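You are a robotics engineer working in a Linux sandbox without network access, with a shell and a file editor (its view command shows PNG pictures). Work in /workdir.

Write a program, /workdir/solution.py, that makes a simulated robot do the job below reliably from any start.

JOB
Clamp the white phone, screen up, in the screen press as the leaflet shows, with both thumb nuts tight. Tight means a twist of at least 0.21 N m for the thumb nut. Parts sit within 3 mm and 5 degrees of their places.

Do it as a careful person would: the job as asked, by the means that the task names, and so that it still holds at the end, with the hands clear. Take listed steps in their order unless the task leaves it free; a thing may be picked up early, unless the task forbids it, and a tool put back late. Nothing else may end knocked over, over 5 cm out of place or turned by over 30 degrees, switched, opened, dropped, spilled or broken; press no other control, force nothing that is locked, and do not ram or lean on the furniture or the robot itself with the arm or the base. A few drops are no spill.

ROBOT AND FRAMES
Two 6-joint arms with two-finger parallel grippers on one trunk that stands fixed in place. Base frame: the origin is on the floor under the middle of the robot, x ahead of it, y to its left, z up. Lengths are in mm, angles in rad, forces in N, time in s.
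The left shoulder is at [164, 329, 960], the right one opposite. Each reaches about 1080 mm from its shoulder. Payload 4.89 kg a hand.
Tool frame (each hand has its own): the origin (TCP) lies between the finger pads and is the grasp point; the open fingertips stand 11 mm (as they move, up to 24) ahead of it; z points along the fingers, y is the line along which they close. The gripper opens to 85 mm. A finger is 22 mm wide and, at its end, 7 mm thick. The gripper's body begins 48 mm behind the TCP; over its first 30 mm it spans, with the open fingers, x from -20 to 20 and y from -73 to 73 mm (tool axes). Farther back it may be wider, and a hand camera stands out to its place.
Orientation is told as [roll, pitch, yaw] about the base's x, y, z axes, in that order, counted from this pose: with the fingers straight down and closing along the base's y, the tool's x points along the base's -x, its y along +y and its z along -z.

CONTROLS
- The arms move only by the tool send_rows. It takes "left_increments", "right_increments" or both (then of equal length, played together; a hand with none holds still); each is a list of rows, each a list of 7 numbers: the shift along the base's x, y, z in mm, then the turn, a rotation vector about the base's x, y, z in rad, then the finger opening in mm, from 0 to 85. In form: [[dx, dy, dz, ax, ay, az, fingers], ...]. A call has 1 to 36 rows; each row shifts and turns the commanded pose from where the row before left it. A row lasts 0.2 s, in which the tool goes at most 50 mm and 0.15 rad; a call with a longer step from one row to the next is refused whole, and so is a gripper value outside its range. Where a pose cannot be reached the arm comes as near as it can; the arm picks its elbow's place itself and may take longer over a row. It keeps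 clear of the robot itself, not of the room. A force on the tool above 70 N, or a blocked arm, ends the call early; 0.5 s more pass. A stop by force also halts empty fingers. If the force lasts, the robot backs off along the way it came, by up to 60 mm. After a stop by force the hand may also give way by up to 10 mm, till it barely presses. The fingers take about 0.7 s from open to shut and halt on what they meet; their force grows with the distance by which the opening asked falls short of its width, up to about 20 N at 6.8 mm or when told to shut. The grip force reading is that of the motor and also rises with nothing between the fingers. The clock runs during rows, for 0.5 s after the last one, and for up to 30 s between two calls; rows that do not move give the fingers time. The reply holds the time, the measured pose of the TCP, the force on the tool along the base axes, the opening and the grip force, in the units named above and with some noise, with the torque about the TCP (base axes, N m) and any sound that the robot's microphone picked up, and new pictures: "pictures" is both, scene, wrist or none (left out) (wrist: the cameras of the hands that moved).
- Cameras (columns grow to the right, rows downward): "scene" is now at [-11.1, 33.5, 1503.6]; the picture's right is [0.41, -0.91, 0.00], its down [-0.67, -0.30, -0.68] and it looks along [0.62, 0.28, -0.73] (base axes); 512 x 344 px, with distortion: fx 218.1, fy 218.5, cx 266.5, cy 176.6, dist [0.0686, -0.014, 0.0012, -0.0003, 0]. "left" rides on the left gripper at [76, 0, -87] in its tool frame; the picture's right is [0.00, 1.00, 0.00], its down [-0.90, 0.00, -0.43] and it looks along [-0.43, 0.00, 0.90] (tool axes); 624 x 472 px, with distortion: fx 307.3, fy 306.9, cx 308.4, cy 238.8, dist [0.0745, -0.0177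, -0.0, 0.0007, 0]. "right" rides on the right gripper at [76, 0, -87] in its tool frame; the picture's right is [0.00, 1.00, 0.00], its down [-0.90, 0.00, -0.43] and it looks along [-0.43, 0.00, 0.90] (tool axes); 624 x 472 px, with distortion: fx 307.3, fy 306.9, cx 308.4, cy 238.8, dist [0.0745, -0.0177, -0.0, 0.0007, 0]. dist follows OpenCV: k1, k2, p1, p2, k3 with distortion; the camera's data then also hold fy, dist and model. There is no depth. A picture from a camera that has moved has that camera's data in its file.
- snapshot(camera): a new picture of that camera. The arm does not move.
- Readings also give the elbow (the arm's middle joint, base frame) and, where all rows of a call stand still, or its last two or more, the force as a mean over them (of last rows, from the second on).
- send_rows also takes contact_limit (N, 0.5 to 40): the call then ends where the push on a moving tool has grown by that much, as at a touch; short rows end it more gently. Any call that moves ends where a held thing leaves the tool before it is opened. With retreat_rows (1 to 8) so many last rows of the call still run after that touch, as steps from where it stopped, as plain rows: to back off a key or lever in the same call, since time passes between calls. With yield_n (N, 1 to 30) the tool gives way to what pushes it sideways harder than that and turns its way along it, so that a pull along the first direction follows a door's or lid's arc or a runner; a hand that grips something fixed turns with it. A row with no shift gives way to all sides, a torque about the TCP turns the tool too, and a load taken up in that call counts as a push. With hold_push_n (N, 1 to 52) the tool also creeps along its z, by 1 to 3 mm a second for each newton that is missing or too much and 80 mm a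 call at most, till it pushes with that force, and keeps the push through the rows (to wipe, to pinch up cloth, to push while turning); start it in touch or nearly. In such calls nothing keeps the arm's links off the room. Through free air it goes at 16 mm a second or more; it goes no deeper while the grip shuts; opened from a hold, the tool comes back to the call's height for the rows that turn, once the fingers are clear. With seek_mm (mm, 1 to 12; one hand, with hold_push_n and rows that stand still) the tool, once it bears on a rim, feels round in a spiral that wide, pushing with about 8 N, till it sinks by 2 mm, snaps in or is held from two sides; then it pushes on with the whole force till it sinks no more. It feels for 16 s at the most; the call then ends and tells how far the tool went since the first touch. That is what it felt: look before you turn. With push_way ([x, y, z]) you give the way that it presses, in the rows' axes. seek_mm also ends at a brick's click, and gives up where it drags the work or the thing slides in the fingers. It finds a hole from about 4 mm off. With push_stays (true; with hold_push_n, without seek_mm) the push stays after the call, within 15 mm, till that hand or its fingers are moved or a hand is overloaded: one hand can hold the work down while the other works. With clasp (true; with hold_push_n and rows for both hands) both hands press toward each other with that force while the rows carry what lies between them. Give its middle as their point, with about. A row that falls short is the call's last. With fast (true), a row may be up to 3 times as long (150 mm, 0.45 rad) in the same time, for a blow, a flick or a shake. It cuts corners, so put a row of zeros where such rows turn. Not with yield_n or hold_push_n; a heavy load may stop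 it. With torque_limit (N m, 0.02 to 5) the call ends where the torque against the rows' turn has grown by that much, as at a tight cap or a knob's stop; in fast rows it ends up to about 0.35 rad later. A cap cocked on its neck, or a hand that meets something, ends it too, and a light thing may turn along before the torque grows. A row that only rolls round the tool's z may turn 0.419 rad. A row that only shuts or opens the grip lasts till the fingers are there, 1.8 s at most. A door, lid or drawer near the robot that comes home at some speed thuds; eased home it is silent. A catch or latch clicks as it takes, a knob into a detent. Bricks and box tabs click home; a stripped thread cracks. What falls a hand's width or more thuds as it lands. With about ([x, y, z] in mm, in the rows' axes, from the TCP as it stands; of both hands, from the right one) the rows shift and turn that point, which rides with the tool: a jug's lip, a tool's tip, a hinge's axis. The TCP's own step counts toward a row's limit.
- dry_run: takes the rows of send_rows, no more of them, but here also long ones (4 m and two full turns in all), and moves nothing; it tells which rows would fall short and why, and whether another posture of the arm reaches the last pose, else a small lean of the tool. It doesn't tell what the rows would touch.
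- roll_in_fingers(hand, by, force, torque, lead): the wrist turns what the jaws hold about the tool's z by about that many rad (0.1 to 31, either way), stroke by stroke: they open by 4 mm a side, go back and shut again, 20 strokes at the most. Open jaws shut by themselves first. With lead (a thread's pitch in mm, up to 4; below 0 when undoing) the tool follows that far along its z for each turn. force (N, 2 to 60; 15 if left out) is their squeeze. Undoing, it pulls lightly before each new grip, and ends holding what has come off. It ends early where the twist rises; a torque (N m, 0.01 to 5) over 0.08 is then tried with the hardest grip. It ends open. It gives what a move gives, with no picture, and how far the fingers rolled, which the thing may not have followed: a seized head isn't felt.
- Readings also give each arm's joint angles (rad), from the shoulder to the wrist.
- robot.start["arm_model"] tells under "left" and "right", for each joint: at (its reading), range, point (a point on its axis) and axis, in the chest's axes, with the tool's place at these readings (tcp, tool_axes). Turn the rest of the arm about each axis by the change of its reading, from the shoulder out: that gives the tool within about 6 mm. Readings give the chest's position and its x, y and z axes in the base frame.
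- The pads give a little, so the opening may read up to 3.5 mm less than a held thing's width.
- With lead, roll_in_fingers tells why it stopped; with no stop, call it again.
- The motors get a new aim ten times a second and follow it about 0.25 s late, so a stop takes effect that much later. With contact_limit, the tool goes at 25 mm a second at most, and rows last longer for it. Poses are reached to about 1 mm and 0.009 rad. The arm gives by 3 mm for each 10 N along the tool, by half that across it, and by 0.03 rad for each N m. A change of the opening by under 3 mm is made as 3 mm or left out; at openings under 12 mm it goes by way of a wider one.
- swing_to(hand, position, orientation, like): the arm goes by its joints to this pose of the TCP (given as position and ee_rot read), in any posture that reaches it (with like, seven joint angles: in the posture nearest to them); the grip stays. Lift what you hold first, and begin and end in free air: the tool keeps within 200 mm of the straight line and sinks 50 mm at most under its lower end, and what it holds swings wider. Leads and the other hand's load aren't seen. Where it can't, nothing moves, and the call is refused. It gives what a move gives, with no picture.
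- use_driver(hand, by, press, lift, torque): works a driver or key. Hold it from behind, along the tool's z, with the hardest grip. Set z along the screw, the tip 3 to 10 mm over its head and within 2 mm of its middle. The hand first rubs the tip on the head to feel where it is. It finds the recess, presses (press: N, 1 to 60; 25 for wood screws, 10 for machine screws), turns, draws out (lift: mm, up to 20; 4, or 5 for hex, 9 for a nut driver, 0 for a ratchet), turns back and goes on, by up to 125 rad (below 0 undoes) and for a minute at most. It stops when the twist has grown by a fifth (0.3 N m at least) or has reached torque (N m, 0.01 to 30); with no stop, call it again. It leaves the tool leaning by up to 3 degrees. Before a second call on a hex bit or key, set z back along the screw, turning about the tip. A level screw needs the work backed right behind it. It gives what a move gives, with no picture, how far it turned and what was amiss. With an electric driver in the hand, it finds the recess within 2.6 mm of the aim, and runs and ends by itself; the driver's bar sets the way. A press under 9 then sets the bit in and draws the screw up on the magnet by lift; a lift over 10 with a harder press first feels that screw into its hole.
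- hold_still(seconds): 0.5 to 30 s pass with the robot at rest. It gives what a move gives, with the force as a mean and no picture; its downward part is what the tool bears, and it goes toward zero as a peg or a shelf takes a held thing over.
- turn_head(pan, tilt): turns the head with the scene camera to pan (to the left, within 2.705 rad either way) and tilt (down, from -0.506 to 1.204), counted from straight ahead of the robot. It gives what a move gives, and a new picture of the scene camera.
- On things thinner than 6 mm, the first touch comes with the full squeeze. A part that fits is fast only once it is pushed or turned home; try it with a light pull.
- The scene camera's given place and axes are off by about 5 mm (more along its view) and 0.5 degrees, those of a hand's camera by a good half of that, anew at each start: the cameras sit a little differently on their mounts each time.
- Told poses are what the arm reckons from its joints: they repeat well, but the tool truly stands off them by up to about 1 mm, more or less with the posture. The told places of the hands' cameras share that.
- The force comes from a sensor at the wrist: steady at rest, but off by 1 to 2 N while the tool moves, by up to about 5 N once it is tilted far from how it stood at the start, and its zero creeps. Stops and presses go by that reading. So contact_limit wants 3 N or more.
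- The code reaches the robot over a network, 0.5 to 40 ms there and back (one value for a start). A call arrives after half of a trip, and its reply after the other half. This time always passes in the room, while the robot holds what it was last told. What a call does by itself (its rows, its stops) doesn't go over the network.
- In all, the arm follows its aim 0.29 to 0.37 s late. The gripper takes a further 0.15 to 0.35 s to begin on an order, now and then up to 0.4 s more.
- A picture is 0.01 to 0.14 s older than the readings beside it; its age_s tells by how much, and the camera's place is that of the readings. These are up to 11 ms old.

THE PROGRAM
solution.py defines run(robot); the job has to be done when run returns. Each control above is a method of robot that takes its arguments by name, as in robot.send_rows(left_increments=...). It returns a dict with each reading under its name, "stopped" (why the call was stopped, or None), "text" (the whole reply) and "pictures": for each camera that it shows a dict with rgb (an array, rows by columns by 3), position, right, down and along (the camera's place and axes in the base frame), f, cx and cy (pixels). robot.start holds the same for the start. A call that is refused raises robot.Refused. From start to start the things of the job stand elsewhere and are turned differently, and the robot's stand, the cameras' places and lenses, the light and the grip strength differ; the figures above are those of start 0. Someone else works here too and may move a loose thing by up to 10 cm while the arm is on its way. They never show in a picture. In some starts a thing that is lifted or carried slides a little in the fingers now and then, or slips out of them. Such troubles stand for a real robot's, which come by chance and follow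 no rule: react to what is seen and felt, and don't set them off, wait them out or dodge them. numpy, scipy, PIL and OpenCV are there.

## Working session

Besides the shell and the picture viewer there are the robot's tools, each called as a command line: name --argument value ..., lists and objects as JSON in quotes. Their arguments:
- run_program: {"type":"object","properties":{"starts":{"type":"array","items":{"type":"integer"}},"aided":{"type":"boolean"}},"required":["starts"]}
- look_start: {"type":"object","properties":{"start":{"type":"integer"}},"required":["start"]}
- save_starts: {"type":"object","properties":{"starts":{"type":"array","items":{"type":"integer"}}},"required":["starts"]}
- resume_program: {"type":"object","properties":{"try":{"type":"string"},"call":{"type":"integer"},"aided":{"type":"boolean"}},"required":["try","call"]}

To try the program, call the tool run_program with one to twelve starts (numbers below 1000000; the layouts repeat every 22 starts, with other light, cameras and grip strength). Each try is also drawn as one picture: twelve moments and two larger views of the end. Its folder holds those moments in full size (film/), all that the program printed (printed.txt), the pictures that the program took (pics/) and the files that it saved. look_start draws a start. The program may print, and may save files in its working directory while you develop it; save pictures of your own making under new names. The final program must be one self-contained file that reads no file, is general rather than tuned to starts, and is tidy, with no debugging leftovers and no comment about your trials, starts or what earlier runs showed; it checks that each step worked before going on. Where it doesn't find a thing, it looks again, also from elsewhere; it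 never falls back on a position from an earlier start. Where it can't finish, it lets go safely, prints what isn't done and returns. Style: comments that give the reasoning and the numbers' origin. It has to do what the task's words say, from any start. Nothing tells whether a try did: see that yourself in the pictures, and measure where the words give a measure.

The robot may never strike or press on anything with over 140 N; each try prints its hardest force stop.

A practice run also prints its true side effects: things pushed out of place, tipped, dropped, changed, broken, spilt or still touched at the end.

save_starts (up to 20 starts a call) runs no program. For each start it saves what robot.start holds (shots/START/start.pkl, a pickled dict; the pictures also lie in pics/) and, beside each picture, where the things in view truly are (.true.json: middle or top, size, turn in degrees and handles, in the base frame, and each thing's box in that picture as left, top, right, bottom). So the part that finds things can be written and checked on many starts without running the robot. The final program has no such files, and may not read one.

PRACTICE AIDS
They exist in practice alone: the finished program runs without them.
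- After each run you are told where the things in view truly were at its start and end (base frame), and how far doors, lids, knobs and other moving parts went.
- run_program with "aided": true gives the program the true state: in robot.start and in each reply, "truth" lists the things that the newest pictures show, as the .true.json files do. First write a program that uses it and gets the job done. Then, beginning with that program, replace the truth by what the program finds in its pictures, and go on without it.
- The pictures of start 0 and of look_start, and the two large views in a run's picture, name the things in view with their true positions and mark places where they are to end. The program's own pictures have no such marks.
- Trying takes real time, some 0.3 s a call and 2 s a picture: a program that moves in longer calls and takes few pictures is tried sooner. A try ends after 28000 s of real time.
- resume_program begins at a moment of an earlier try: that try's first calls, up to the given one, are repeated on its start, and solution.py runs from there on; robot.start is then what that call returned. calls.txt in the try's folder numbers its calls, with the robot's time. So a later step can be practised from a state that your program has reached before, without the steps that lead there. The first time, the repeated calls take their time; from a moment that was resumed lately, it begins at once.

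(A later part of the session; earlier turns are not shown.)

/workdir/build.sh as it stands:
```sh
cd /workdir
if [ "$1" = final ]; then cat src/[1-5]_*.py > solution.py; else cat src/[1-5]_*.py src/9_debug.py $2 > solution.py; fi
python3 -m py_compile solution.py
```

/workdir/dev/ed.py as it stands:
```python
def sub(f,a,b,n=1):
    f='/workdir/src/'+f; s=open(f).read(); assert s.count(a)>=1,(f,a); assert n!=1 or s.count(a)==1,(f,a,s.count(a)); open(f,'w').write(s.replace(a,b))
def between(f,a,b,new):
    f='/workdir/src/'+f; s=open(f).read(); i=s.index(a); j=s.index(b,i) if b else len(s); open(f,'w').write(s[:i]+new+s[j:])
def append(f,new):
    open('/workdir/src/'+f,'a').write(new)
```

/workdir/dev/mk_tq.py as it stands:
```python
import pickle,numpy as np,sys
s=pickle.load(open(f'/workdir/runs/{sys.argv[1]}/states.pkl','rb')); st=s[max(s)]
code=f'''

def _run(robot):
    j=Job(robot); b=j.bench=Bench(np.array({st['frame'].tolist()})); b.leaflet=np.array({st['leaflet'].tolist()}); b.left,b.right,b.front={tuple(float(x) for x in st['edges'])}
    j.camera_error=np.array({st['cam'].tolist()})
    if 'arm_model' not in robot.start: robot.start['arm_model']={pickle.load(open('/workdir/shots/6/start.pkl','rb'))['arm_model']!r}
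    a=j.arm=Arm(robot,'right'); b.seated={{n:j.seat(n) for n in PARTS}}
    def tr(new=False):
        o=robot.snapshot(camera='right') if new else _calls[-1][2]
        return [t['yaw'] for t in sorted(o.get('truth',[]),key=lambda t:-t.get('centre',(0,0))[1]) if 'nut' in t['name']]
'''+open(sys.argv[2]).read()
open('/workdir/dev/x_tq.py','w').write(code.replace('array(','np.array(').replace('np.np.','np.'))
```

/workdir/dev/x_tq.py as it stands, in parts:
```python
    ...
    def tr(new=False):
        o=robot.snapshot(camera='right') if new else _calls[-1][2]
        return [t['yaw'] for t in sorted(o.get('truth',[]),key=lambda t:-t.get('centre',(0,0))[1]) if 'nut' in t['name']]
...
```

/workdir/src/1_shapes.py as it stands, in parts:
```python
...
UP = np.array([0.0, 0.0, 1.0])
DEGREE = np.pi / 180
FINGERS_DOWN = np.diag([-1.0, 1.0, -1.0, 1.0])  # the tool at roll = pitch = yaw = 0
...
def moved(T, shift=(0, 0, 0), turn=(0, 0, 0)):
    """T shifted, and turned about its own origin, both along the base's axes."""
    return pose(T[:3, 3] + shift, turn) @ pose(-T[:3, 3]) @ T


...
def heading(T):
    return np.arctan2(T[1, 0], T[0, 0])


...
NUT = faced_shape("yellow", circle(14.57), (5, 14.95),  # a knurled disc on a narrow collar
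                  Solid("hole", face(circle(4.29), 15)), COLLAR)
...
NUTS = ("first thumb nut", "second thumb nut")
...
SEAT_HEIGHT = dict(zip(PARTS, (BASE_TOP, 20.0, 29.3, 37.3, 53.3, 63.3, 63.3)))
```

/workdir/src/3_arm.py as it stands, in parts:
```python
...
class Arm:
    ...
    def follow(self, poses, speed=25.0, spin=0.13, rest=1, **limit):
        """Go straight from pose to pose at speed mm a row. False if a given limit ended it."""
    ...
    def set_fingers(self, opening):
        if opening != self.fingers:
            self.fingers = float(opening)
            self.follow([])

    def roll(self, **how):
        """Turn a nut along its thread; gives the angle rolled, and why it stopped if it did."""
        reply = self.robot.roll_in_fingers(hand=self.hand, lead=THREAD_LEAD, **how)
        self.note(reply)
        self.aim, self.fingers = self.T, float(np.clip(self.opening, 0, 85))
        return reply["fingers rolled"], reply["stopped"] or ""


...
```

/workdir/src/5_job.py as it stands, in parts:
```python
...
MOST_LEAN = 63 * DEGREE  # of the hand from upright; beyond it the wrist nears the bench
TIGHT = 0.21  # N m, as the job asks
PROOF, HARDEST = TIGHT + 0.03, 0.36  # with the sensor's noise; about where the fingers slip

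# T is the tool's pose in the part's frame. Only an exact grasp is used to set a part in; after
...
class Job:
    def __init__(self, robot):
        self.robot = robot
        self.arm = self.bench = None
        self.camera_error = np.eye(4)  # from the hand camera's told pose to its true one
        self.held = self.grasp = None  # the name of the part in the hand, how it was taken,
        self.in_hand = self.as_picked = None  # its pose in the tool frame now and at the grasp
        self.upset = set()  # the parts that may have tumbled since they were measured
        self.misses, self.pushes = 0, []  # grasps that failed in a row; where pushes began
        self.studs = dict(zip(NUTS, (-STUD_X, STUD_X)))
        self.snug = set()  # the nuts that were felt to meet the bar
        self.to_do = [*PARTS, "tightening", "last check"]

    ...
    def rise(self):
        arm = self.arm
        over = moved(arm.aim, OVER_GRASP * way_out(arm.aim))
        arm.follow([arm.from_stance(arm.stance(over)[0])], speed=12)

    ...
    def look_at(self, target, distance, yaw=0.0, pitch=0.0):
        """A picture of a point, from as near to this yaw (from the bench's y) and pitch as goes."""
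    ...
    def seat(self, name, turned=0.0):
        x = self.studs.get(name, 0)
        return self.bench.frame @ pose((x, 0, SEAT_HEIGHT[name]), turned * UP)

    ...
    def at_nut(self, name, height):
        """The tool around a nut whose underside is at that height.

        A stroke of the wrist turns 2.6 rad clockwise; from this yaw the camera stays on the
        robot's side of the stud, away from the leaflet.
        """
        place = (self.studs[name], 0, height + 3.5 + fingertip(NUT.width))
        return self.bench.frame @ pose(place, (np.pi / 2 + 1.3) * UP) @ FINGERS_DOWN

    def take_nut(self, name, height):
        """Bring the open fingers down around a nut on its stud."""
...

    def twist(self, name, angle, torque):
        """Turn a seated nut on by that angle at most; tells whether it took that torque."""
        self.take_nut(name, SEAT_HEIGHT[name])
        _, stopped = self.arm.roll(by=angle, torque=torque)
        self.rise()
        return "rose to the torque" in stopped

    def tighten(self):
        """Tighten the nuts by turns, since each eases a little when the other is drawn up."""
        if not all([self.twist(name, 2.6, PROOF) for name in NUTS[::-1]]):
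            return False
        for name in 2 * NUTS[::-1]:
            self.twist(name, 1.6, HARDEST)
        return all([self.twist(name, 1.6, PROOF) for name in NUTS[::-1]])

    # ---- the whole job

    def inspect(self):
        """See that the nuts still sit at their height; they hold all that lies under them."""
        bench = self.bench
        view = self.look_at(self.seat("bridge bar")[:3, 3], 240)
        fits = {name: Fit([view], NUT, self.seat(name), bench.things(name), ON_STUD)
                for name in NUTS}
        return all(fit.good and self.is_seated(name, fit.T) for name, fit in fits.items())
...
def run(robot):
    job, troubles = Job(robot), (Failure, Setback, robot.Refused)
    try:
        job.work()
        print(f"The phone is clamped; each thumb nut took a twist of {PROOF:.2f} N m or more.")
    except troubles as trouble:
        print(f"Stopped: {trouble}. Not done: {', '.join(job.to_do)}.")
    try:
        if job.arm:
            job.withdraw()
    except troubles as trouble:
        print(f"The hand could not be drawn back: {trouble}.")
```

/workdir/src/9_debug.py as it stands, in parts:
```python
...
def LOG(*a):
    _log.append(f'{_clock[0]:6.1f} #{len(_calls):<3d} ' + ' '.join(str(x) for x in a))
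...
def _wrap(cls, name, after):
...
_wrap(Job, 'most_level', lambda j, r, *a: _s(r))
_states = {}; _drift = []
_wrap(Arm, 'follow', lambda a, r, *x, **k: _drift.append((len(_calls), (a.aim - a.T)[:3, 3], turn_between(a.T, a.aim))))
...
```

```bash
cd /workdir; grep ' Q' runs/026_start25/log.txt | cut -c15- | tr -s ' ' | sed 's/\.0\([],]\)/\1/g' | pr -2 -t -w 130 -l 200
```

```text
first thumb nut [63]						 first thumb nut [42]
shut 0.14 [63] 25.7						 shut -0.1 [42] 25.8
73.5 0.15 [63] 28.5 [-3.9 0.7 0.7]				 73.3 -0.04 [42] 28.0 [-4.3 0. 2.8]
72.8 0.13 [62] 28.5 [-4.7 0.1 1.2]				 72.2 -0.08 [42] 28.0 [-3.8 0.2 1.9]
71.6 0.21 [61] 28.5 [-3.2 0.7 0.2]				 71.0 -0.06 [42] 27.5 [-3.1 0.6 0.1]
70.6 0.22 [61] 28.5 [-4. 0.4 1.3]				 69.8 -0.11 [42] 27.5 [-3.2 1.1 0.4]
69.8 0.11 [60] 28.5 [-3.2 0.5 0.2]				 69.1 -0.14 [43] 27.5 [-2.3 1.2 -0.3]
68.5 0.19 [59] 28.5 [-4.3 1.4 0.9]				 67.8 -0.1 [43] 27.2 [-3. 0.4 0.2]
67.8 0.19 [59] 28.5 [-3.5 0.6 0.3]				 67.1 -0.11 [43] 27.2 [-3.9 0.7 0.7]
66.5 0.08 [58] 28.8 [-2.3 0.3 0. ]				 66.3 0.12 [43] 26.9 [-4.5 0. 1.2]
65.7 0.2 [58] 28.8 [-4.6 0.3 2.5]				 65.5 0.19 [43] 26.9 [-2.1 1.6 -0.2]
64.5 0.18 [58] 28.8 [-3.6 0.8 0.6]				 64.5 0.25 [43] 26.9 [-3.4 0.9 -0.2]
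63.8 0.24 [57] 28.8 [-4.1 1.2 0.8]				 63.7 0.38 [42] 26.9 [-3.6 1.3 -0.1]
62.5 0.15 [57] 28.8 [-3.3 1.1 0.3]				 62.6 0.26 [42] 27.2 [-4.4 1.5 -0.6]
61.8 0.15 [56] 28.8 [-2.7 1.1 -0.3]				 61.4 0.24 [41] 27.2 [-4.6 1.3 2.1]
60.5 0.1 [56] 28.8 [-3.7 1.3 0.5]				 60.7 0.31 [40] 27.2 [-3.8 0.6 -0.3]
59.7 0.12 [56] 28.8 [-1.9 2.9 -0.4]				 59.8 0.37 [40] 27.2 [-4.6 0.7 0.2]
58.8 0.15 [55] 28.8 [-4.1 1.1 0.3]				 58.9 0.39 [39] 27.2 [-4.5 0.9 0.4]
57.5 0.04 [55] 28.8 [-1.6 2.9 -0.3]				 57.8 0.39 [39] 27.5 [-3.7 1.1 -0.3]
56.9 0.13 [55] 28.8 [-2.1 2.2 -0.3]				 56.9 0.39 [39] 27.5 [-4.6 0.5 -0.3]
55.6 0.19 [55] 28.8 [-4.2 1.2 0.7]				 55.7 0.35 [39] 27.5 [0.6 3. 0.1]
54.4 0.17 [55] 28.8 [-3.9 0.8 -0.5]				 54.8 0.29 [39] 27.5 [-2.7 0.8 -0.2]
53.6 0.1 [55] 28.8 [-2.4 2.8 0.1]				 53.8 0.28 [39] 28.0 [0.5 0.4 0. ]
52.3 0.14 [55] 28.8 [-3.7 1.3 0.5]				 52.8 0.3 [38] 28.0 [-3.2 1.1 0.1]
51.4 0.09 [55] 28.8 [-2.9 3. 0.3]				 51.6 0.31 [38] 28.0 [-3.7 1.1 0.2]
50.4 0.04 [55] 28.8 [-3.5 1. -0.4]				 50.6 0.27 [38] 28.5 [-2.9 1.1 0.1]
49.5 0.03 [55] 28.8 [-2. 2.9 0. ]				 49.5 0.31 [38] 28.5 [-1.4 0.4 0.8]
48.5 0.04 [55] 28.8 [-3.3 0.6 -0.6]				 48.4 0.31 [38] 28.5 [-3.8 1.7 0.9]
47.6 0.0 [55] 28.8 [-3. 0.9 -0.4]				 47.6 0.31 [38] 28.5 [-0.6 1.1 0.1]
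46.3 0.01 [55] 28.8 [-1.6 3.2 -0.7]				 46.5 0.28 [38] 28.8 [-0.3 -0.2 1. ]
45.3 0.01 [55] 28.5 [-3.2 1. -0.4]				 45.6 0.28 [38] 28.8 [-0.1 0.3 0.5]
44.4 -0.01 [55] 28.5 [-1.9 3.2 -0.3]				 44.4 0.23 [38] 28.8 [0. 0.2 0.2]
43.3 -0.06 [55] 28.5 [-3.8 1.2 0.6]				 43.4 0.24 [38] 28.8 [-0.3 0.4 0.1]
42.3 -0.05 [55] 28.5 [-1.9 2.8 0.1]				 42.6 0.21 [38] 28.8 [-2.7 0.5 0.4]
41.2 -0.11 [55] 28.0 [-2.9 0.7 -0.3]				 41.3 0.18 [38] 28.8 [0.3 0. 0.3]
40.0 -0.06 [55] 28.0 [-2.3 1.8 0.1]				 40.6 0.13 [38] 28.8 [0.5 0.5 0.3]
39.0 -0.11 [55] 27.5 [-2.3 3.5 0.5]				 39.3 0.17 [38] 28.8 [ 0.1 -0.3 0.3]
38.4 -0.12 [55] 27.5 [-2.9 0.9 0.2]				 38.5 0.16 [38] 28.8 [1.2 1.3 0. ]
37.1 -0.1 [56] 27.2 [-2.8 3.2 0.1]				 37.5 0.15 [38] 28.8 [-0.9 -0.3 1.4]
35.9 -0.12 [57] 27.2 [-3.4 1. -0.3]				 36.5 0.15 [38] 28.8 [ 0.3 -0.1 -0.1]
35.5 -0.02 [57] 26.9 [-0.9 3.7 -0.3]				 35.5 0.15 [38] 28.8 [-0.4 -0.1 0.7]
34.7 0.03 [56] 26.9 [-2. 2.8 -0.5]				 34.1 0.1 [38] 28.8 [ 0.8 -0.3 0. ]
33.3 0.04 [56] 26.9 [-2.5 0.6 -0.7]				 33.3 0.09 [38] 28.8 [ 0.4 -0.4 0. ]
32.6 0.09 [56] 26.9 [-3.4 3.8 -0.2]				 32.4 0.1 [38] 28.8 [0.4 0. 0. ]
31.7 0.19 [55] 26.9 [-2.8 3.9 -0.1]				 31.3 0.1 [38] 28.8 [ 1.1 -0.4 -0.2]
30.5 0.18 [54] 26.9 [-2. 3.8 -0.7]				 30.3 0.01 [38] 28.8 [ 1.5 -0.7 -0.1]
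29.9 0.19 [54] 26.9 [-2.9 2.8 0.4]				 29.3 0.06 [38] 28.8 [ 0.8 -0.5 0. ]
28.8 0.14 [53] 27.2 [-3. 2. -0.5]				 28.1 0.0 [38] 28.5 [1.4 2.7 0. ]
27.7 0.24 [52] 27.2 [ 0.6 4.7 -0.6]				 27.1 0.02 [38] 28.5 [0.5 0.3 0. ]
26.5 0.21 [51] 27.2 [-3.3 3. -0.5]				 26.1 0.03 [38] 28.5 [0.3 0.1 0.4]
25.8 0.2 [51] 27.2 [ 1.6 4.4 -0.5]				 25.0 0.01 [38] 28.5 [-0.3 0. 1.1]
24.7 0.26 [50] 27.2 [ 1.7 3.6 -0.4]				 24.0 0.01 [38] 28.0 [0. 0.6 0.3]
23.6 0.26 [49] 27.2 [-2.6 1.5 -0.3]				 22.9 -0.04 [38] 28.0 [-0.2 -0.1 0.3]
22.8 0.19 [48] 27.2 [-3.2 1.1 0.1]				 21.9 -0.03 [38] 28.0 [0.6 0.1 0.2]
21.9 0.36 [48] 27.2 [ 1.5 3. -0.1]				 20.9 -0.06 [38] 27.5 [ 1.2 -0.1 -0.4]
21.0 0.37 [48] 27.5 [-1.5 3.7 -0.2]				 19.8 -0.09 [38] 27.5 [ 0.8 -0.1 0. ]
20.1 0.35 [48] 27.5 [-0.7 0.5 0.4]				 19.1 -0.1 [38] 27.5 [1. 0. 0.1]
18.8 0.24 [47] 27.5 [-2.3 0.4 -0.3]				 17.7 -0.11 [38] 27.2 [0.6 0.3 0.4]
17.5 0.19 [46] 27.5 [ 2.2 2.9 -0.4]				 17.1 -0.02 [38] 27.2 [-0.2 0.4 -0.3]
16.6 0.29 [45] 27.5 [ 0.3 0.4 -0.2]				 16.3 0.15 [38] 26.9 [ 0.7 0. -0.9]
15.6 0.19 [45] 28.0 [-0.2 0.4 -0.3]				 15.5 0.28 [38] 26.9 [ 0.1 0.3 -0.6]
14.9 0.35 [44] 28.0 [ 0.6 0.2 -0.3]				 14.4 0.3 [38] 26.9 [ 0. 0.4 -0.1]
13.8 0.25 [44] 28.0 [ 0.9 0.9 -0.1]				 13.8 0.38 [38] 26.9 [-0.1 0.6 0.1]
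12.6 0.24 [43] 28.0 [-1.3 0.3 -0.5]				 13.1 0.4 [37] 27.2 [ 0.2 -0.6 0.6]
11.8 0.34 [43] 28.0 [-0.4 0.5 -0.5]				 11.7 0.43 [37] 27.2 [ 1.2 -0.1 0.1]
10.7 0.21 [42] 28.0 [-1.2 -0.2 -0.4]				 10.8 0.35 [37] 27.2 [-0.1 0. 0.7]
[42]								 [37]
second thumb nut [42, 168]					 second thumb nut [37, 167]
shut -0.02 [42, 168] 25.8					 shut -0.02 [37, 167] 26.1
73.6 0.04 [42, 168] 28.8 [-0.2 0.3 0.1]				 73.1 0.12 [37, 167] 28.8 [-0.2 0.3 1.1]
72.3 0.1 [42, 168] 28.8 [ 0.2 -0.1 0.5]				 72.2 0.09 [37, 167] 28.8 [ 0.4 -0.1 0.4]
71.4 0.08 [42, 168] 28.8 [-0.6 0.5 1.2]				 71.3 0.08 [37, 167] 28.8 [-0.1 0.1 0.8]
70.4 0.08 [42, 168] 28.8 [0.9 0.4 0.1]				 70.2 0.07 [37, 167] 28.8 [-0.6 -0.6 1.2]
69.5 0.04 [42, 168] 28.5 [-0.5 0.5 0.9]				 69.3 0.06 [37, 167] 28.8 [ 0.7 -0.2 -0.4]
68.4 -0.01 [42, 168] 28.5 [-0.2 0.2 0.1]			 67.9 0.02 [37, 167] 28.5 [1.2 2.7 0. ]
67.4 0.03 [42, 168] 28.5 [1.2 0.5 0.1]				 66.8 0.0 [37, 167] 28.5 [-0.3 0.4 0. ]
66.3 -0.02 [42, 168] 28.5 [-0.2 0.4 1.2]			 65.9 0.05 [37, 167] 28.5 [-0.5 0.3 1. ]
65.2 -0.05 [42, 168] 28.0 [ 0.2 -0.3 0.4]			 64.8 0.01 [37, 167] 28.5 [-0.2 0. 1.1]
64.1 -0.07 [42, 168] 28.0 [-0.2 0.1 0.6]			 63.7 0.0 [37, 167] 28.0 [-0.6 0.3 1.2]
62.9 -0.1 [42, 169] 28.0 [0.9 0.4 0. ]				 63.1 -0.02 [37, 167] 28.0 [0.8 0.4 0.1]
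62.3 -0.05 [42, 169] 27.5 [1.1 0.2 0.2]				 62.0 -0.03 [37, 167] 28.0 [0.6 0.4 0.1]
60.9 -0.11 [42, 169] 27.5 [ 0.3 0.2 -0.1]			 60.9 -0.05 [37, 167] 27.5 [-0.3 0.5 0.2]
60.2 -0.09 [42, 169] 27.5 [0.8 0.3 0.3]				 59.6 -0.09 [37, 167] 27.5 [ 0.7 0.3 -0.1]
58.9 -0.12 [42, 169] 27.2 [ 1.5 0.6 -0.1]			 58.8 -0.1 [37, 167] 27.5 [-0.1 0.4 0.2]
58.2 -0.13 [42, 169] 27.2 [ 1.2 0.5 -0.2]			 57.6 -0.13 [37, 167] 27.2 [-0.2 0.2 -0.4]
57.3 0.06 [42, 169] 26.9 [0.9 0.4 0.2]				 56.8 -0.1 [37, 167] 27.2 [-1.1 0. 1.3]
56.5 0.21 [42, 169] 26.9 [ 0.1 -0.1 0.8]			 56.1 0.07 [37, 167] 26.9 [-0.9 0. 1.1]
55.9 0.24 [42, 169] 26.9 [0.3 0.5 0.4]				 55.3 0.14 [37, 167] 26.9 [-0.2 -0.2 0.3]
54.7 0.33 [42, 168] 26.9 [-0.1 0.5 0.8]				 54.6 0.27 [37, 167] 26.9 [ 1.2 0. -0.2]
53.8 0.31 [42, 168] 27.2 [0.3 0.4 1. ]				 53.7 0.37 [37, 167] 26.9 [ 0.9 0.1 -0.2]
53.1 0.5 [42, 168] 27.2 [-0.3 0.4 1. ]				 52.9 0.47 [37, 167] 27.2 [0.4 2.7 1.3]
52.1 0.44 [42, 168] 27.2 [ 0.3 -0.1 0.4]			 51.8 0.41 [37, 167] 27.2 [ 0. -0.6 -0.1]
51.2 0.39 [42, 167] 27.2 [1. 0.1 0.4]				 50.7 0.39 [37, 167] 27.2 [ 0.6 -0.3 0.2]
50.1 0.4 [42, 167] 27.5 [ 0.4 -0.1 0.3]				 49.9 0.4 [37, 167] 27.5 [ 0.6 -0.3 0.2]
48.9 0.35 [42, 167] 27.5 [ 0.4 -0.2 -0.1]			 48.4 0.32 [37, 167] 27.5 [0.6 0. 0.2]
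47.9 0.34 [42, 167] 28.0 [ 0.4 -0.7 0. ]			 47.5 0.31 [37, 167] 27.5 [ 0. 0.2 -0.1]
46.8 0.38 [42, 167] 28.0 [-0.6 0.4 0.5]				 46.5 0.33 [37, 166] 28.0 [1.1 0.3 0.4]
45.8 0.35 [42, 167] 28.0 [-0.3 0.4 0.6]				 45.6 0.36 [37, 166] 28.0 [ 0.4 -0.1 0.9]
44.8 0.29 [42, 167] 28.0 [0.6 0.1 0.1]				 44.6 0.28 [37, 166] 28.0 [1.4 2.5 0.6]
43.8 0.34 [42, 167] 28.5 [ 0.7 0.4 -0.1]			 43.6 0.31 [37, 166] 28.5 [0.6 0.1 0.8]
42.8 0.31 [42, 167] 28.5 [ 0.4 -0.1 0. ]			 42.6 0.31 [37, 166] 28.5 [1.2 0.6 0.8]
41.7 0.26 [42, 167] 28.5 [ 0.5 -0.3 -0.5]			 41.5 0.23 [37, 166] 28.5 [ 1.1 -0.2 0.6]
40.6 0.28 [42, 167] 28.5 [ 0.2 0.1 -0.3]			 40.4 0.28 [37, 166] 28.5 [0.7 0.1 0.2]
39.6 0.26 [42, 167] 28.8 [-0.9 0. 0.6]				 39.4 0.24 [37, 166] 28.8 [1.1 0.1 0.6]
38.7 0.28 [42, 167] 28.8 [ 0. -0.2 -0.3]			 38.3 0.28 [37, 166] 28.8 [0.9 0.4 0.2]
37.4 0.21 [42, 167] 28.8 [ 0.1 -0.2 -0.3]			 37.3 0.28 [37, 166] 28.8 [0.7 0.4 0.2]
36.8 0.18 [42, 167] 28.8 [ 0.3 -0.3 -0.3]			 36.3 0.23 [37, 166] 28.8 [0.6 0.4 0.3]
35.4 0.22 [42, 167] 28.8 [ 0.9 0.3 -0.3]			 35.5 0.25 [37, 166] 28.8 [-0.2 0.5 1.2]
34.7 0.17 [42, 167] 28.8 [0.1 0.4 0.3]				 34.3 0.24 [37, 166] 28.8 [0.2 0.2 1.4]
33.5 0.19 [42, 167] 28.8 [ 1.3 0.9 -0.4]			 33.2 0.23 [37, 166] 28.8 [0.4 0. 0.4]
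32.7 0.14 [42, 167] 28.8 [-0.1 -0.1 -0.3]			 32.3 0.21 [37, 166] 28.8 [-0.4 0.2 1.2]
31.4 0.14 [42, 167] 28.8 [0.2 0.1 0.4]				 31.0 0.19 [37, 166] 28.8 [0.2 0.3 0.3]
30.6 0.11 [42, 167] 28.8 [ 1. 0.3 -0.4]				 30.2 0.17 [37, 166] 28.8 [0.1 0.4 0.7]
29.3 0.16 [42, 167] 28.8 [ 0.1 -0.1 0.6]			 29.2 0.17 [37, 166] 28.8 [-0.2 0.3 1.5]
28.5 0.11 [42, 167] 28.8 [ 0.4 -0.2 -0.4]			 28.4 0.16 [37, 166] 28.8 [ 0.5 -0.1 0.3]
27.6 0.13 [42, 167] 28.8 [-0.3 0. 0.7]				 27.1 0.11 [37, 166] 28.8 [0.5 0.5 0.4]
26.4 0.1 [42, 167] 28.8 [ 0.2 0.1 -0.3]				 26.3 0.1 [37, 166] 28.8 [0.6 0.1 0.2]
25.5 0.1 [42, 167] 28.8 [-0.2 0.2 1.2]				 25.1 0.11 [37, 166] 28.8 [ 0.7 -0.1 0.2]
24.3 0.09 [42, 167] 28.8 [ 0.3 0. -0.2]				 24.2 0.1 [37, 166] 28.8 [ 0.3 -0.1 0.7]
23.3 0.05 [42, 167] 28.5 [ 0.5 0.1 -0.2]			 23.0 0.08 [37, 166] 28.8 [ 0.7 -0.1 -0.4]
22.4 0.05 [42, 167] 28.5 [ 0.8 0.6 -0.8]			 22.1 0.03 [37, 166] 28.5 [ 0.5 -0.1 0.2]
21.4 -0.01 [42, 167] 28.5 [ 0.2 0.3 -1.1]			 21.1 0.05 [37, 166] 28.5 [-0.4 0.5 1.2]
20.4 0.01 [42, 167] 28.5 [-0.1 0.8 -0.8]			 20.1 0.03 [37, 166] 28.5 [-0.1 0.6 1. ]
19.4 -0.03 [42, 167] 28.5 [ 0.7 0.5 -0.2]			 19.1 0.02 [37, 166] 28.5 [ 0.9 0.4 -0.2]
18.3 0.0 [42, 167] 28.0 [-0.2 0.7 1. ]				 18.0 0.02 [37, 166] 28.0 [0. 0.2 1.1]
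17.2 -0.04 [42, 167] 28.0 [0.1 0.5 0. ]				 16.9 -0.01 [37, 166] 28.0 [ 1.1 -0.1 0. ]
16.1 -0.04 [42, 167] 28.0 [ 0.4 0.4 -0.4]			 15.7 -0.03 [37, 166] 28.0 [ 0. -0.2 0.8]
15.0 -0.07 [42, 167] 27.5 [ 0.2 0.7 -0.6]			 15.0 -0.04 [37, 166] 27.5 [0.6 0. 0.7]
14.2 -0.09 [42, 167] 27.5 [ 0.4 0.1 -0.3]			 13.9 -0.08 [37, 166] 27.5 [ 0.6 -0.4 0.5]
12.9 -0.13 [42, 167] 27.2 [ 0.3 0.5 -0.1]			 12.6 -0.14 [37, 166] 27.2 [ 0.6 -0.1 0.1]
12.2 -0.09 [42, 167] 27.2 [ 0.5 0.5 -0.2]			 11.9 -0.1 [37, 166] 27.2 [0.9 0. 0.1]
11.1 -0.04 [42, 167] 27.2 [-0.1 0.6 0.3]			 10.7 -0.06 [37, 166] 27.2 [-0.5 -0.3 0.5]
10.3 0.13 [42, 167] 26.9 [0.4 0.7 0.2]				 10.1 0.12 [37, 166] 26.9 [0.4 0.4 0. ]
[42, 167]							 [37, 166]
```

```bash
cd /workdir; cat > /tmp/b.py <<'E'
    j.look_at(j.seat("bridge bar")[:3, 3], 240); LOG('Q',tr(1))
    _wrap(Arm,'roll',lambda a,r,**k: f'Q {k} {r} {tr()} {np.degrees(heading(a.T@FINGERS_DOWN)):.0f} {a.T[1,3]:.0f}')
    j.tighten(); j.tighten()
E
python3 dev/mk_tq.py 020_start25 /tmp/b.py; sh build.sh dev dev/x_tq.py; python3 - <<'E'
import pickle,glob,numpy as np
for d in sorted(glob.glob('/workdir/runs/0[12][0678]_*')):
    try: c=pickle.load(open(d+'/calls.pkl','rb'))
    except Exception: continue
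    if isinstance(c,tuple): c=c[0]
    f=[max(o['right_finger_force'],o['left_finger_force']) for n,k,o in c if 'right_finger_force' in o and (26<o['right_opening']<29.5 or 26<o['left_opening']<29.5)]
    if f: print(d[14:],np.median(f).round(1),end='; ')
E
```

```text
020_start22 28.9; 020_start23 30.6; 020_start24 24.7; 020_start25 25.8; 020_start27 31.8; 020_start28 38.8; 020_start29 41.8; 020_start39 26.8; 020_start41 41.7; 020_start42 42.8; 020_start43 42.8; 026_start25 25.8; 
```

resume_program --try "020_start25" --call 320 --aided true

```text
start 25: the program ran to its end; ended at 1328 s after 112 calls; force stops 0; side effects: none; picture: runs/027_start25/film.png
truly, at the start (base frame, mm): green pad middle [923.0, -48.0, 744.0], turned -172.0 degrees; white phone middle [723.0, -116.0, 745.0], turned -89.0 degrees; red pad middle [848.0, -401.0, 744.0], turned -80.0 degrees; pressure plate middle [727.0, -296.0, 748.0], turned -90.0 degrees; bridge bar middle [652.0, -288.0, 745.0], turned -86.0 degrees; thumb nut middle [946.0, -408.0, 747.0], turned -175.0 degrees; thumb nut middle [938.0, -248.0, 747.0], turned -50.0 degrees
truly, at the end (base frame, mm): green pad middle [868.0, -215.0, 756.0], turned 90.0 degrees; white phone middle [868.0, -215.0, 765.0], turned -90.0 degrees; red pad middle [868.0, -215.0, 773.0], turned -90.0 degrees; pressure plate middle [868.0, -215.0, 785.0], turned -90.0 degrees; bridge bar middle [868.0, -215.0, 798.0], turned -90.0 degrees; thumb nut middle [868.0, -305.0, 810.0], turned 169.0 degrees; thumb nut middle [868.0, -125.0, 811.0], turned 58.0 degrees; leaflet middle [1138.0, -287.0, 873.0], turned -82.0 degrees; cleaning tray middle [800.0, 185.0, 754.0], turned -90.0 degrees; microfibre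 cloth middle [823.0, 495.0, 742.0], its own corners [[644.0, 627.0, 741.0], [687.0, 318.0, 741.0], [1002.0, 366.0, 741.0], [957.0, 667.0, 741.0]], 99% lying open
```

```bash
cd /workdir; grep ' Q' runs/027_start25/log.txt
```

```text
 941.0 #4   Q [86.0, 174.0]
 963.4 #9   roll Q {'by': 2.6, 'torque': 0.24} (0.157, 'the twist at the wrist rose to the torque asked for') [86.0, 171.0] 60 -305
 985.4 #15  roll Q {'by': 2.6, 'torque': 0.24} (0.157, 'the twist at the wrist rose to the torque asked for') [83.0, 171.0] 61 -125
1011.4 #24  roll Q {'by': 1.6, 'torque': 0.36} (0.314, 'the twist at the wrist rose to the torque asked for') [83.0, 170.0] 57 -305
1033.4 #30  roll Q {'by': 1.6, 'torque': 0.36} (0.314, 'the twist at the wrist rose to the torque asked for') [75.0, 170.0] 54 -125
1055.9 #36  roll Q {'by': 1.6, 'torque': 0.36} (0.314, 'the twist at the wrist rose to the torque asked for') [75.0, 170.0] 56 -305
1078.4 #42  roll Q {'by': 1.6, 'torque': 0.36} (0.332, 'the twist at the wrist rose to the torque asked for') [67.0, 170.0] 46 -125
1101.3 #49  roll Q {'by': 1.6, 'torque': 0.24} (0.14, 'the twist at the wrist rose to the torque asked for') [68.0, 170.0] 57 -305
1127.0 #55  roll Q {'by': 1.6, 'torque': 0.24} (0.977, 'the twist at the wrist rose to the torque asked for') [63.0, 170.0] 40 -125
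1149.5 #61  roll Q {'by': 2.6, 'torque': 0.24} (0.157, 'the twist at the wrist rose to the torque asked for') [63.0, 170.0] 57 -305
1175.2 #67  roll Q {'by': 2.6, 'torque': 0.24} (0.96, 'the twist at the wrist rose to the torque asked for') [62.0, 170.0] 38 -125
1201.1 #73  roll Q {'by': 1.6, 'torque': 0.36} (1.606, '') [62.0, 169.0] -18 -305
1228.0 #79  roll Q {'by': 1.6, 'torque': 0.36} (1.326, 'the twist at the wrist rose to the torque asked for') [59.0, 169.0] 35 -125
1250.5 #85  roll Q {'by': 1.6, 'torque': 0.36} (0.314, 'the twist at the wrist rose to the torque asked for') [59.0, 169.0] 54 -305
1271.6 #93  roll Q {'by': 1.6, 'torque': 0.36} (1.606, '') [59.0, 169.0] -18 -125
1299.2 #102 roll Q {'by': 1.6, 'torque': 0.24} (0.314, 'the twist at the wrist rose to the torque asked for') [59.0, 169.0] 56 -306
1326.3 #111 roll Q {'by': 1.6, 'torque': 0.24} (0.593, 'the twist at the wrist rose to the torque asked for') [58.0, 169.0] 34 -125
```

```bash
cd /workdir; cat > /tmp/e1.py <<'E'
exec(open('/workdir/dev/ed.py').read())
sub('5_job.py','''PROOF, HARDEST = TIGHT + 0.03, 0.36  # with the sensor's noise; about where the fingers slip
''','''PROOF, FIRM = TIGHT + 0.06, 0.35  # with the sensor's scatter; what a weak grip just passes on
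''')
between('5_job.py','    def twist(self, name, angle, torque):','    # ---- the whole job','''    def snug_up(self, name):
        """Turn a seated nut on by one stroke at most; tells whether the twist stopped it."""
        self.take_nut(name, SEAT_HEIGHT[name])
        _, stopped = self.arm.roll(by=STROKE, torque=PROOF)
        self.rise()
        return bool(stopped)

    def draw_up(self, name):
        """Turn a snug nut on in small steps till it is firm; gives the twist that it bore.

        A quick turn meets a peak that does not last, so the twist is read with the hand at
        rest, as the mean over four steps. The fingers ride over the knurl and drive the nut on
        at each ridge.
        """
        arm, twists, borne = self.arm, [], 0.0
        self.take_nut(name, SEAT_HEIGHT[name])
        zero = arm.torque[2]
        arm.set_fingers(0)
        while borne < FIRM and len(twists) * 2 * DEGREE < STROKE:
            arm.follow([moved(arm.aim, turn=-2 * DEGREE * UP)])
            twists.append(arm.torque[2] - zero)
            borne = max(borne, sum(twists[-4:]) / 4)
        arm.set_fingers(NUT.width + 13)
        self.rise()
        return borne

    def tighten(self):
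        """Tighten the nuts by turns, since one may ease a little when the other is drawn up."""
        if not all([self.snug_up(name) for name in NUTS[::-1]]):
            return False
        for name in 2 * NUTS[::-1]:
            self.twists[name] = self.draw_up(name)
        return min(self.twists.values()) >= PROOF

''')
sub('5_job.py','''        self.snug = set()  # the nuts that were felt to meet the bar
''','''        self.snug, self.twists = set(), {}  # the nuts that met the bar; the twist that each bore
''')
sub('5_job.py','''        A stroke of the wrist turns 2.6 rad clockwise; from this yaw the camera stays on the
        robot's side of the stud, away from the leaflet.
''','''        From this yaw the camera stays on the robot's side of the stud, away from the leaflet,
        all through a stroke.
''')
sub('5_job.py','(np.pi / 2 + 1.3) * UP','(np.pi + STROKE) / 2 * UP')
sub('5_job.py','''TIGHT = 0.21''','''STROKE = 2.6  # the wrist's clockwise turn between two grips of a nut
TIGHT = 0.21''')
sub('5_job.py','''        print(f"The phone is clamped; each thumb nut took a twist of {PROOF:.2f} N m or more.")''',
'''        twists = " and ".join(f"{twist:.2f}" for twist in job.twists.values())
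        print(f"The phone is clamped; the thumb nuts bore twists of {twists} N m.")''')
sub('9_debug.py','''_states = {}; _drift = []''','''def _nuts(o): return [t['yaw'] for t in sorted(o.get('truth', []), key=lambda t: -t.get('centre', (0, 0))[1]) if 'nut' in t['name']]
def _du(j, r, n):
    h = j.arm.hand; seq = list(itertools.takewhile(lambda c: c[2][h + '_opening'] < 31, _calls[-3::-1]))[::-1]
    return f'Q {n[:6]} {r:.2f} steps {len(seq)} {seq and _nuts(seq[0][2])} -> {_nuts(_calls[-1][2])} grip {seq and seq[0][2][h + "_finger_force"]}: ' + ' '.join(str(round(100 * c[2][h + '_ft_torque'][2])) for c in seq)
_wrap(Job, 'draw_up', _du)
_states = {}; _drift = []''')
E
python3 /tmp/e1.py
cat > /tmp/b.py <<'E'
    j.look_at(j.seat("bridge bar")[:3, 3], 240); LOG('Q',tr(1))
    _wrap(Arm,'roll',lambda a,r,**k: f'Q {k} {r} {tr()} {np.degrees(heading(a.T@FINGERS_DOWN)):.0f} {a.T[1,3]:.0f}')
    LOG('Q',j.tighten()); robot.hold_still(seconds=30); robot.hold_still(seconds=30)
    global FIRM
    for n in NUTS: j.draw_up(n)
    FIRM=9
    for n in NUTS: j.draw_up(n)
E
python3 dev/mk_tq.py 020_start25 /tmp/b.py; sh build.sh dev dev/x_tq.py
```

```text
(no output)
```

resume_program --try "020_start25" --call 320 --aided true

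```text
start 25: the program ran to its end; ended at 1528 s after 419 calls; force stops 0; side effects: none; picture: runs/028_start25/film.png
truly, at the start (base frame, mm): green pad middle [923.0, -48.0, 744.0], turned -172.0 degrees; white phone middle [723.0, -116.0, 745.0], turned -89.0 degrees; red pad middle [848.0, -401.0, 744.0], turned -80.0 degrees; pressure plate middle [727.0, -296.0, 748.0], turned -90.0 degrees; bridge bar middle [652.0, -288.0, 745.0], turned -86.0 degrees; thumb nut middle [946.0, -408.0, 747.0], turned -175.0 degrees; thumb nut middle [938.0, -248.0, 747.0], turned -50.0 degrees
truly, at the end (base frame, mm): green pad middle [868.0, -215.0, 756.0], turned 90.0 degrees; white phone middle [868.0, -215.0, 765.0], turned -90.0 degrees; red pad middle [868.0, -215.0, 773.0], turned -90.0 degrees; pressure plate middle [869.0, -215.0, 785.0], turned -90.0 degrees; bridge bar middle [868.0, -215.0, 798.0], turned -90.0 degrees; thumb nut middle [868.0, -305.0, 810.0], turned 167.0 degrees; thumb nut middle [868.0, -125.0, 811.0], turned 31.0 degrees; leaflet middle [1138.0, -287.0, 873.0], turned -82.0 degrees; swab tube middle [718.0, 730.0, 779.0], turned -90.0 degrees; microfibre cloth middle [823.0, 495.0, 742.0], its own corners [[644.0, 627.0, 741.0], [687.0, 318.0, 741.0], [1002.0, 366.0, 741.0], [957.0, 667.0, 741.0]], 99% lying open
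```

```bash
cd /workdir; grep ' Q' $(ls -d runs/*_start25 | tail -1)/log.txt
```

```text
 941.0 #4   Q [86.0, 174.0]
 964.9 #10  roll Q {'by': 2.6, 'torque': 0.27} (0.157, 'the twist at the wrist rose to the torque asked for') [86.0, 169.0] 58 -306
 986.9 #16  roll Q {'by': 2.6, 'torque': 0.27} (0.14, 'the twist at the wrist rose to the torque asked for') [82.0, 169.0] 60 -125
1016.2 #38  draw_up Q second 0.36 steps 14 [82.0, 169.0] -> [82.0, 168.0] grip 26.0: 0 7 5 2 0 -4 -11 -13 10 28 37 32 38 36
1076.3 #90  draw_up Q first  0.38 steps 46 [82.0, 168.0] -> [58.0, 168.0] grip 26.1: 0 4 0 -1 -4 -9 -10 15 28 28 28 29 29 24 35 36 30 33 38 12 20 31 26 31 22 19 13 14 20 14 12 12 10 6 8 6 1 0 -3 -10 -11 16 33 48 36 33
1104.0 #110 draw_up Q second 0.39 steps 14 [58.0, 168.0] -> [58.0, 168.0] grip 25.7: 0 7 8 2 0 -1 -3 -10 -10 16 40 39 41 38
1197.6 #192 draw_up Q first  0.35 steps 76 [58.0, 168.0] -> [41.0, 168.0] grip 25.6: 8 34 32 32 28 26 20 21 22 20 13 14 9 8 4 -1 0 -6 -8 -11 23 34 32 40 32 34 26 29 27 25 24 20 12 16 14 3 8 1 0 -3 -12 -9 -12 3 21 20 14 43 31 29 33 32 29 22 24 28 24 21 17 18 14 14 10 7 4 -7 -4 -2 -14 -12 16 29 40 32 32 34
1197.6 #192 Q True
1311.6 #236 draw_up Q first  0.36 steps 36 [41.0, 168.0] -> [34.0, 168.0] grip 25.8: -3 -1 -8 -9 -11 17 19 26 37 36 31 22 24 23 25 20 22 25 24 23 14 13 12 10 5 5 -1 -4 -10 -12 -10 16 34 41 37 31
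1337.7 #255 draw_up Q second 0.40 steps 14 [34.0, 168.0] -> [34.0, 168.0] grip 26.0: -1 9 6 2 2 -2 -4 -11 -11 13 36 43 44 35
1430.7 #336 draw_up Q first  0.40 steps 76 [34.0, 168.0] -> [31.0, 168.0] grip 26.5: -1 6 2 3 1 -2 -4 -11 4 19 44 40 38 35 30 25 27 24 24 23 16 16 11 7 5 5 -7 -4 -5 -5 -14 8 26 45 36 36 30 32 30 24 27 25 22 19 18 15 12 7 3 2 -3 -7 -8 -11 6 26 46 44 36 33 30 29 29 27 24 21 18 16 15 11 6 7 3 1 -3 -5
1528.3 #419 draw_up Q second 0.38 steps 76 [31.0, 168.0] -> [31.0, 167.0] grip 25.9: 0 13 11 3 5 -3 -2 -12 -10 6 27 46 43 40 35 31 32 29 23 22 16 16 14 12 8 9 6 1 0 -7 -9 -13 11 37 36 44 31 33 30 29 23 23 19 18 15 14 7 8 8 -1 -4 -3 -7 -9 -11 28 41 43 37 37 35 31 28 26 24 21 15 14 11 11 3 2 -3 0 -1 -12
```

```bash
cd /workdir; cat > /tmp/e1.py <<'E'
exec(open('/workdir/dev/ed.py').read())
sub('5_job.py','''PROOF, FIRM = TIGHT + 0.06, 0.35  # with the sensor's scatter; what a weak grip just passes on
''','''PROOF = TIGHT + 0.06  # what a nut has to bear, given the scatter of the wrist's sensor
FIRM = 2 * TIGHT  # what is aimed at, since the pads settle; a weak grip slips a little below it
''')
E
python3 /tmp/e1.py; sh build.sh
```

```text
(no output)
```

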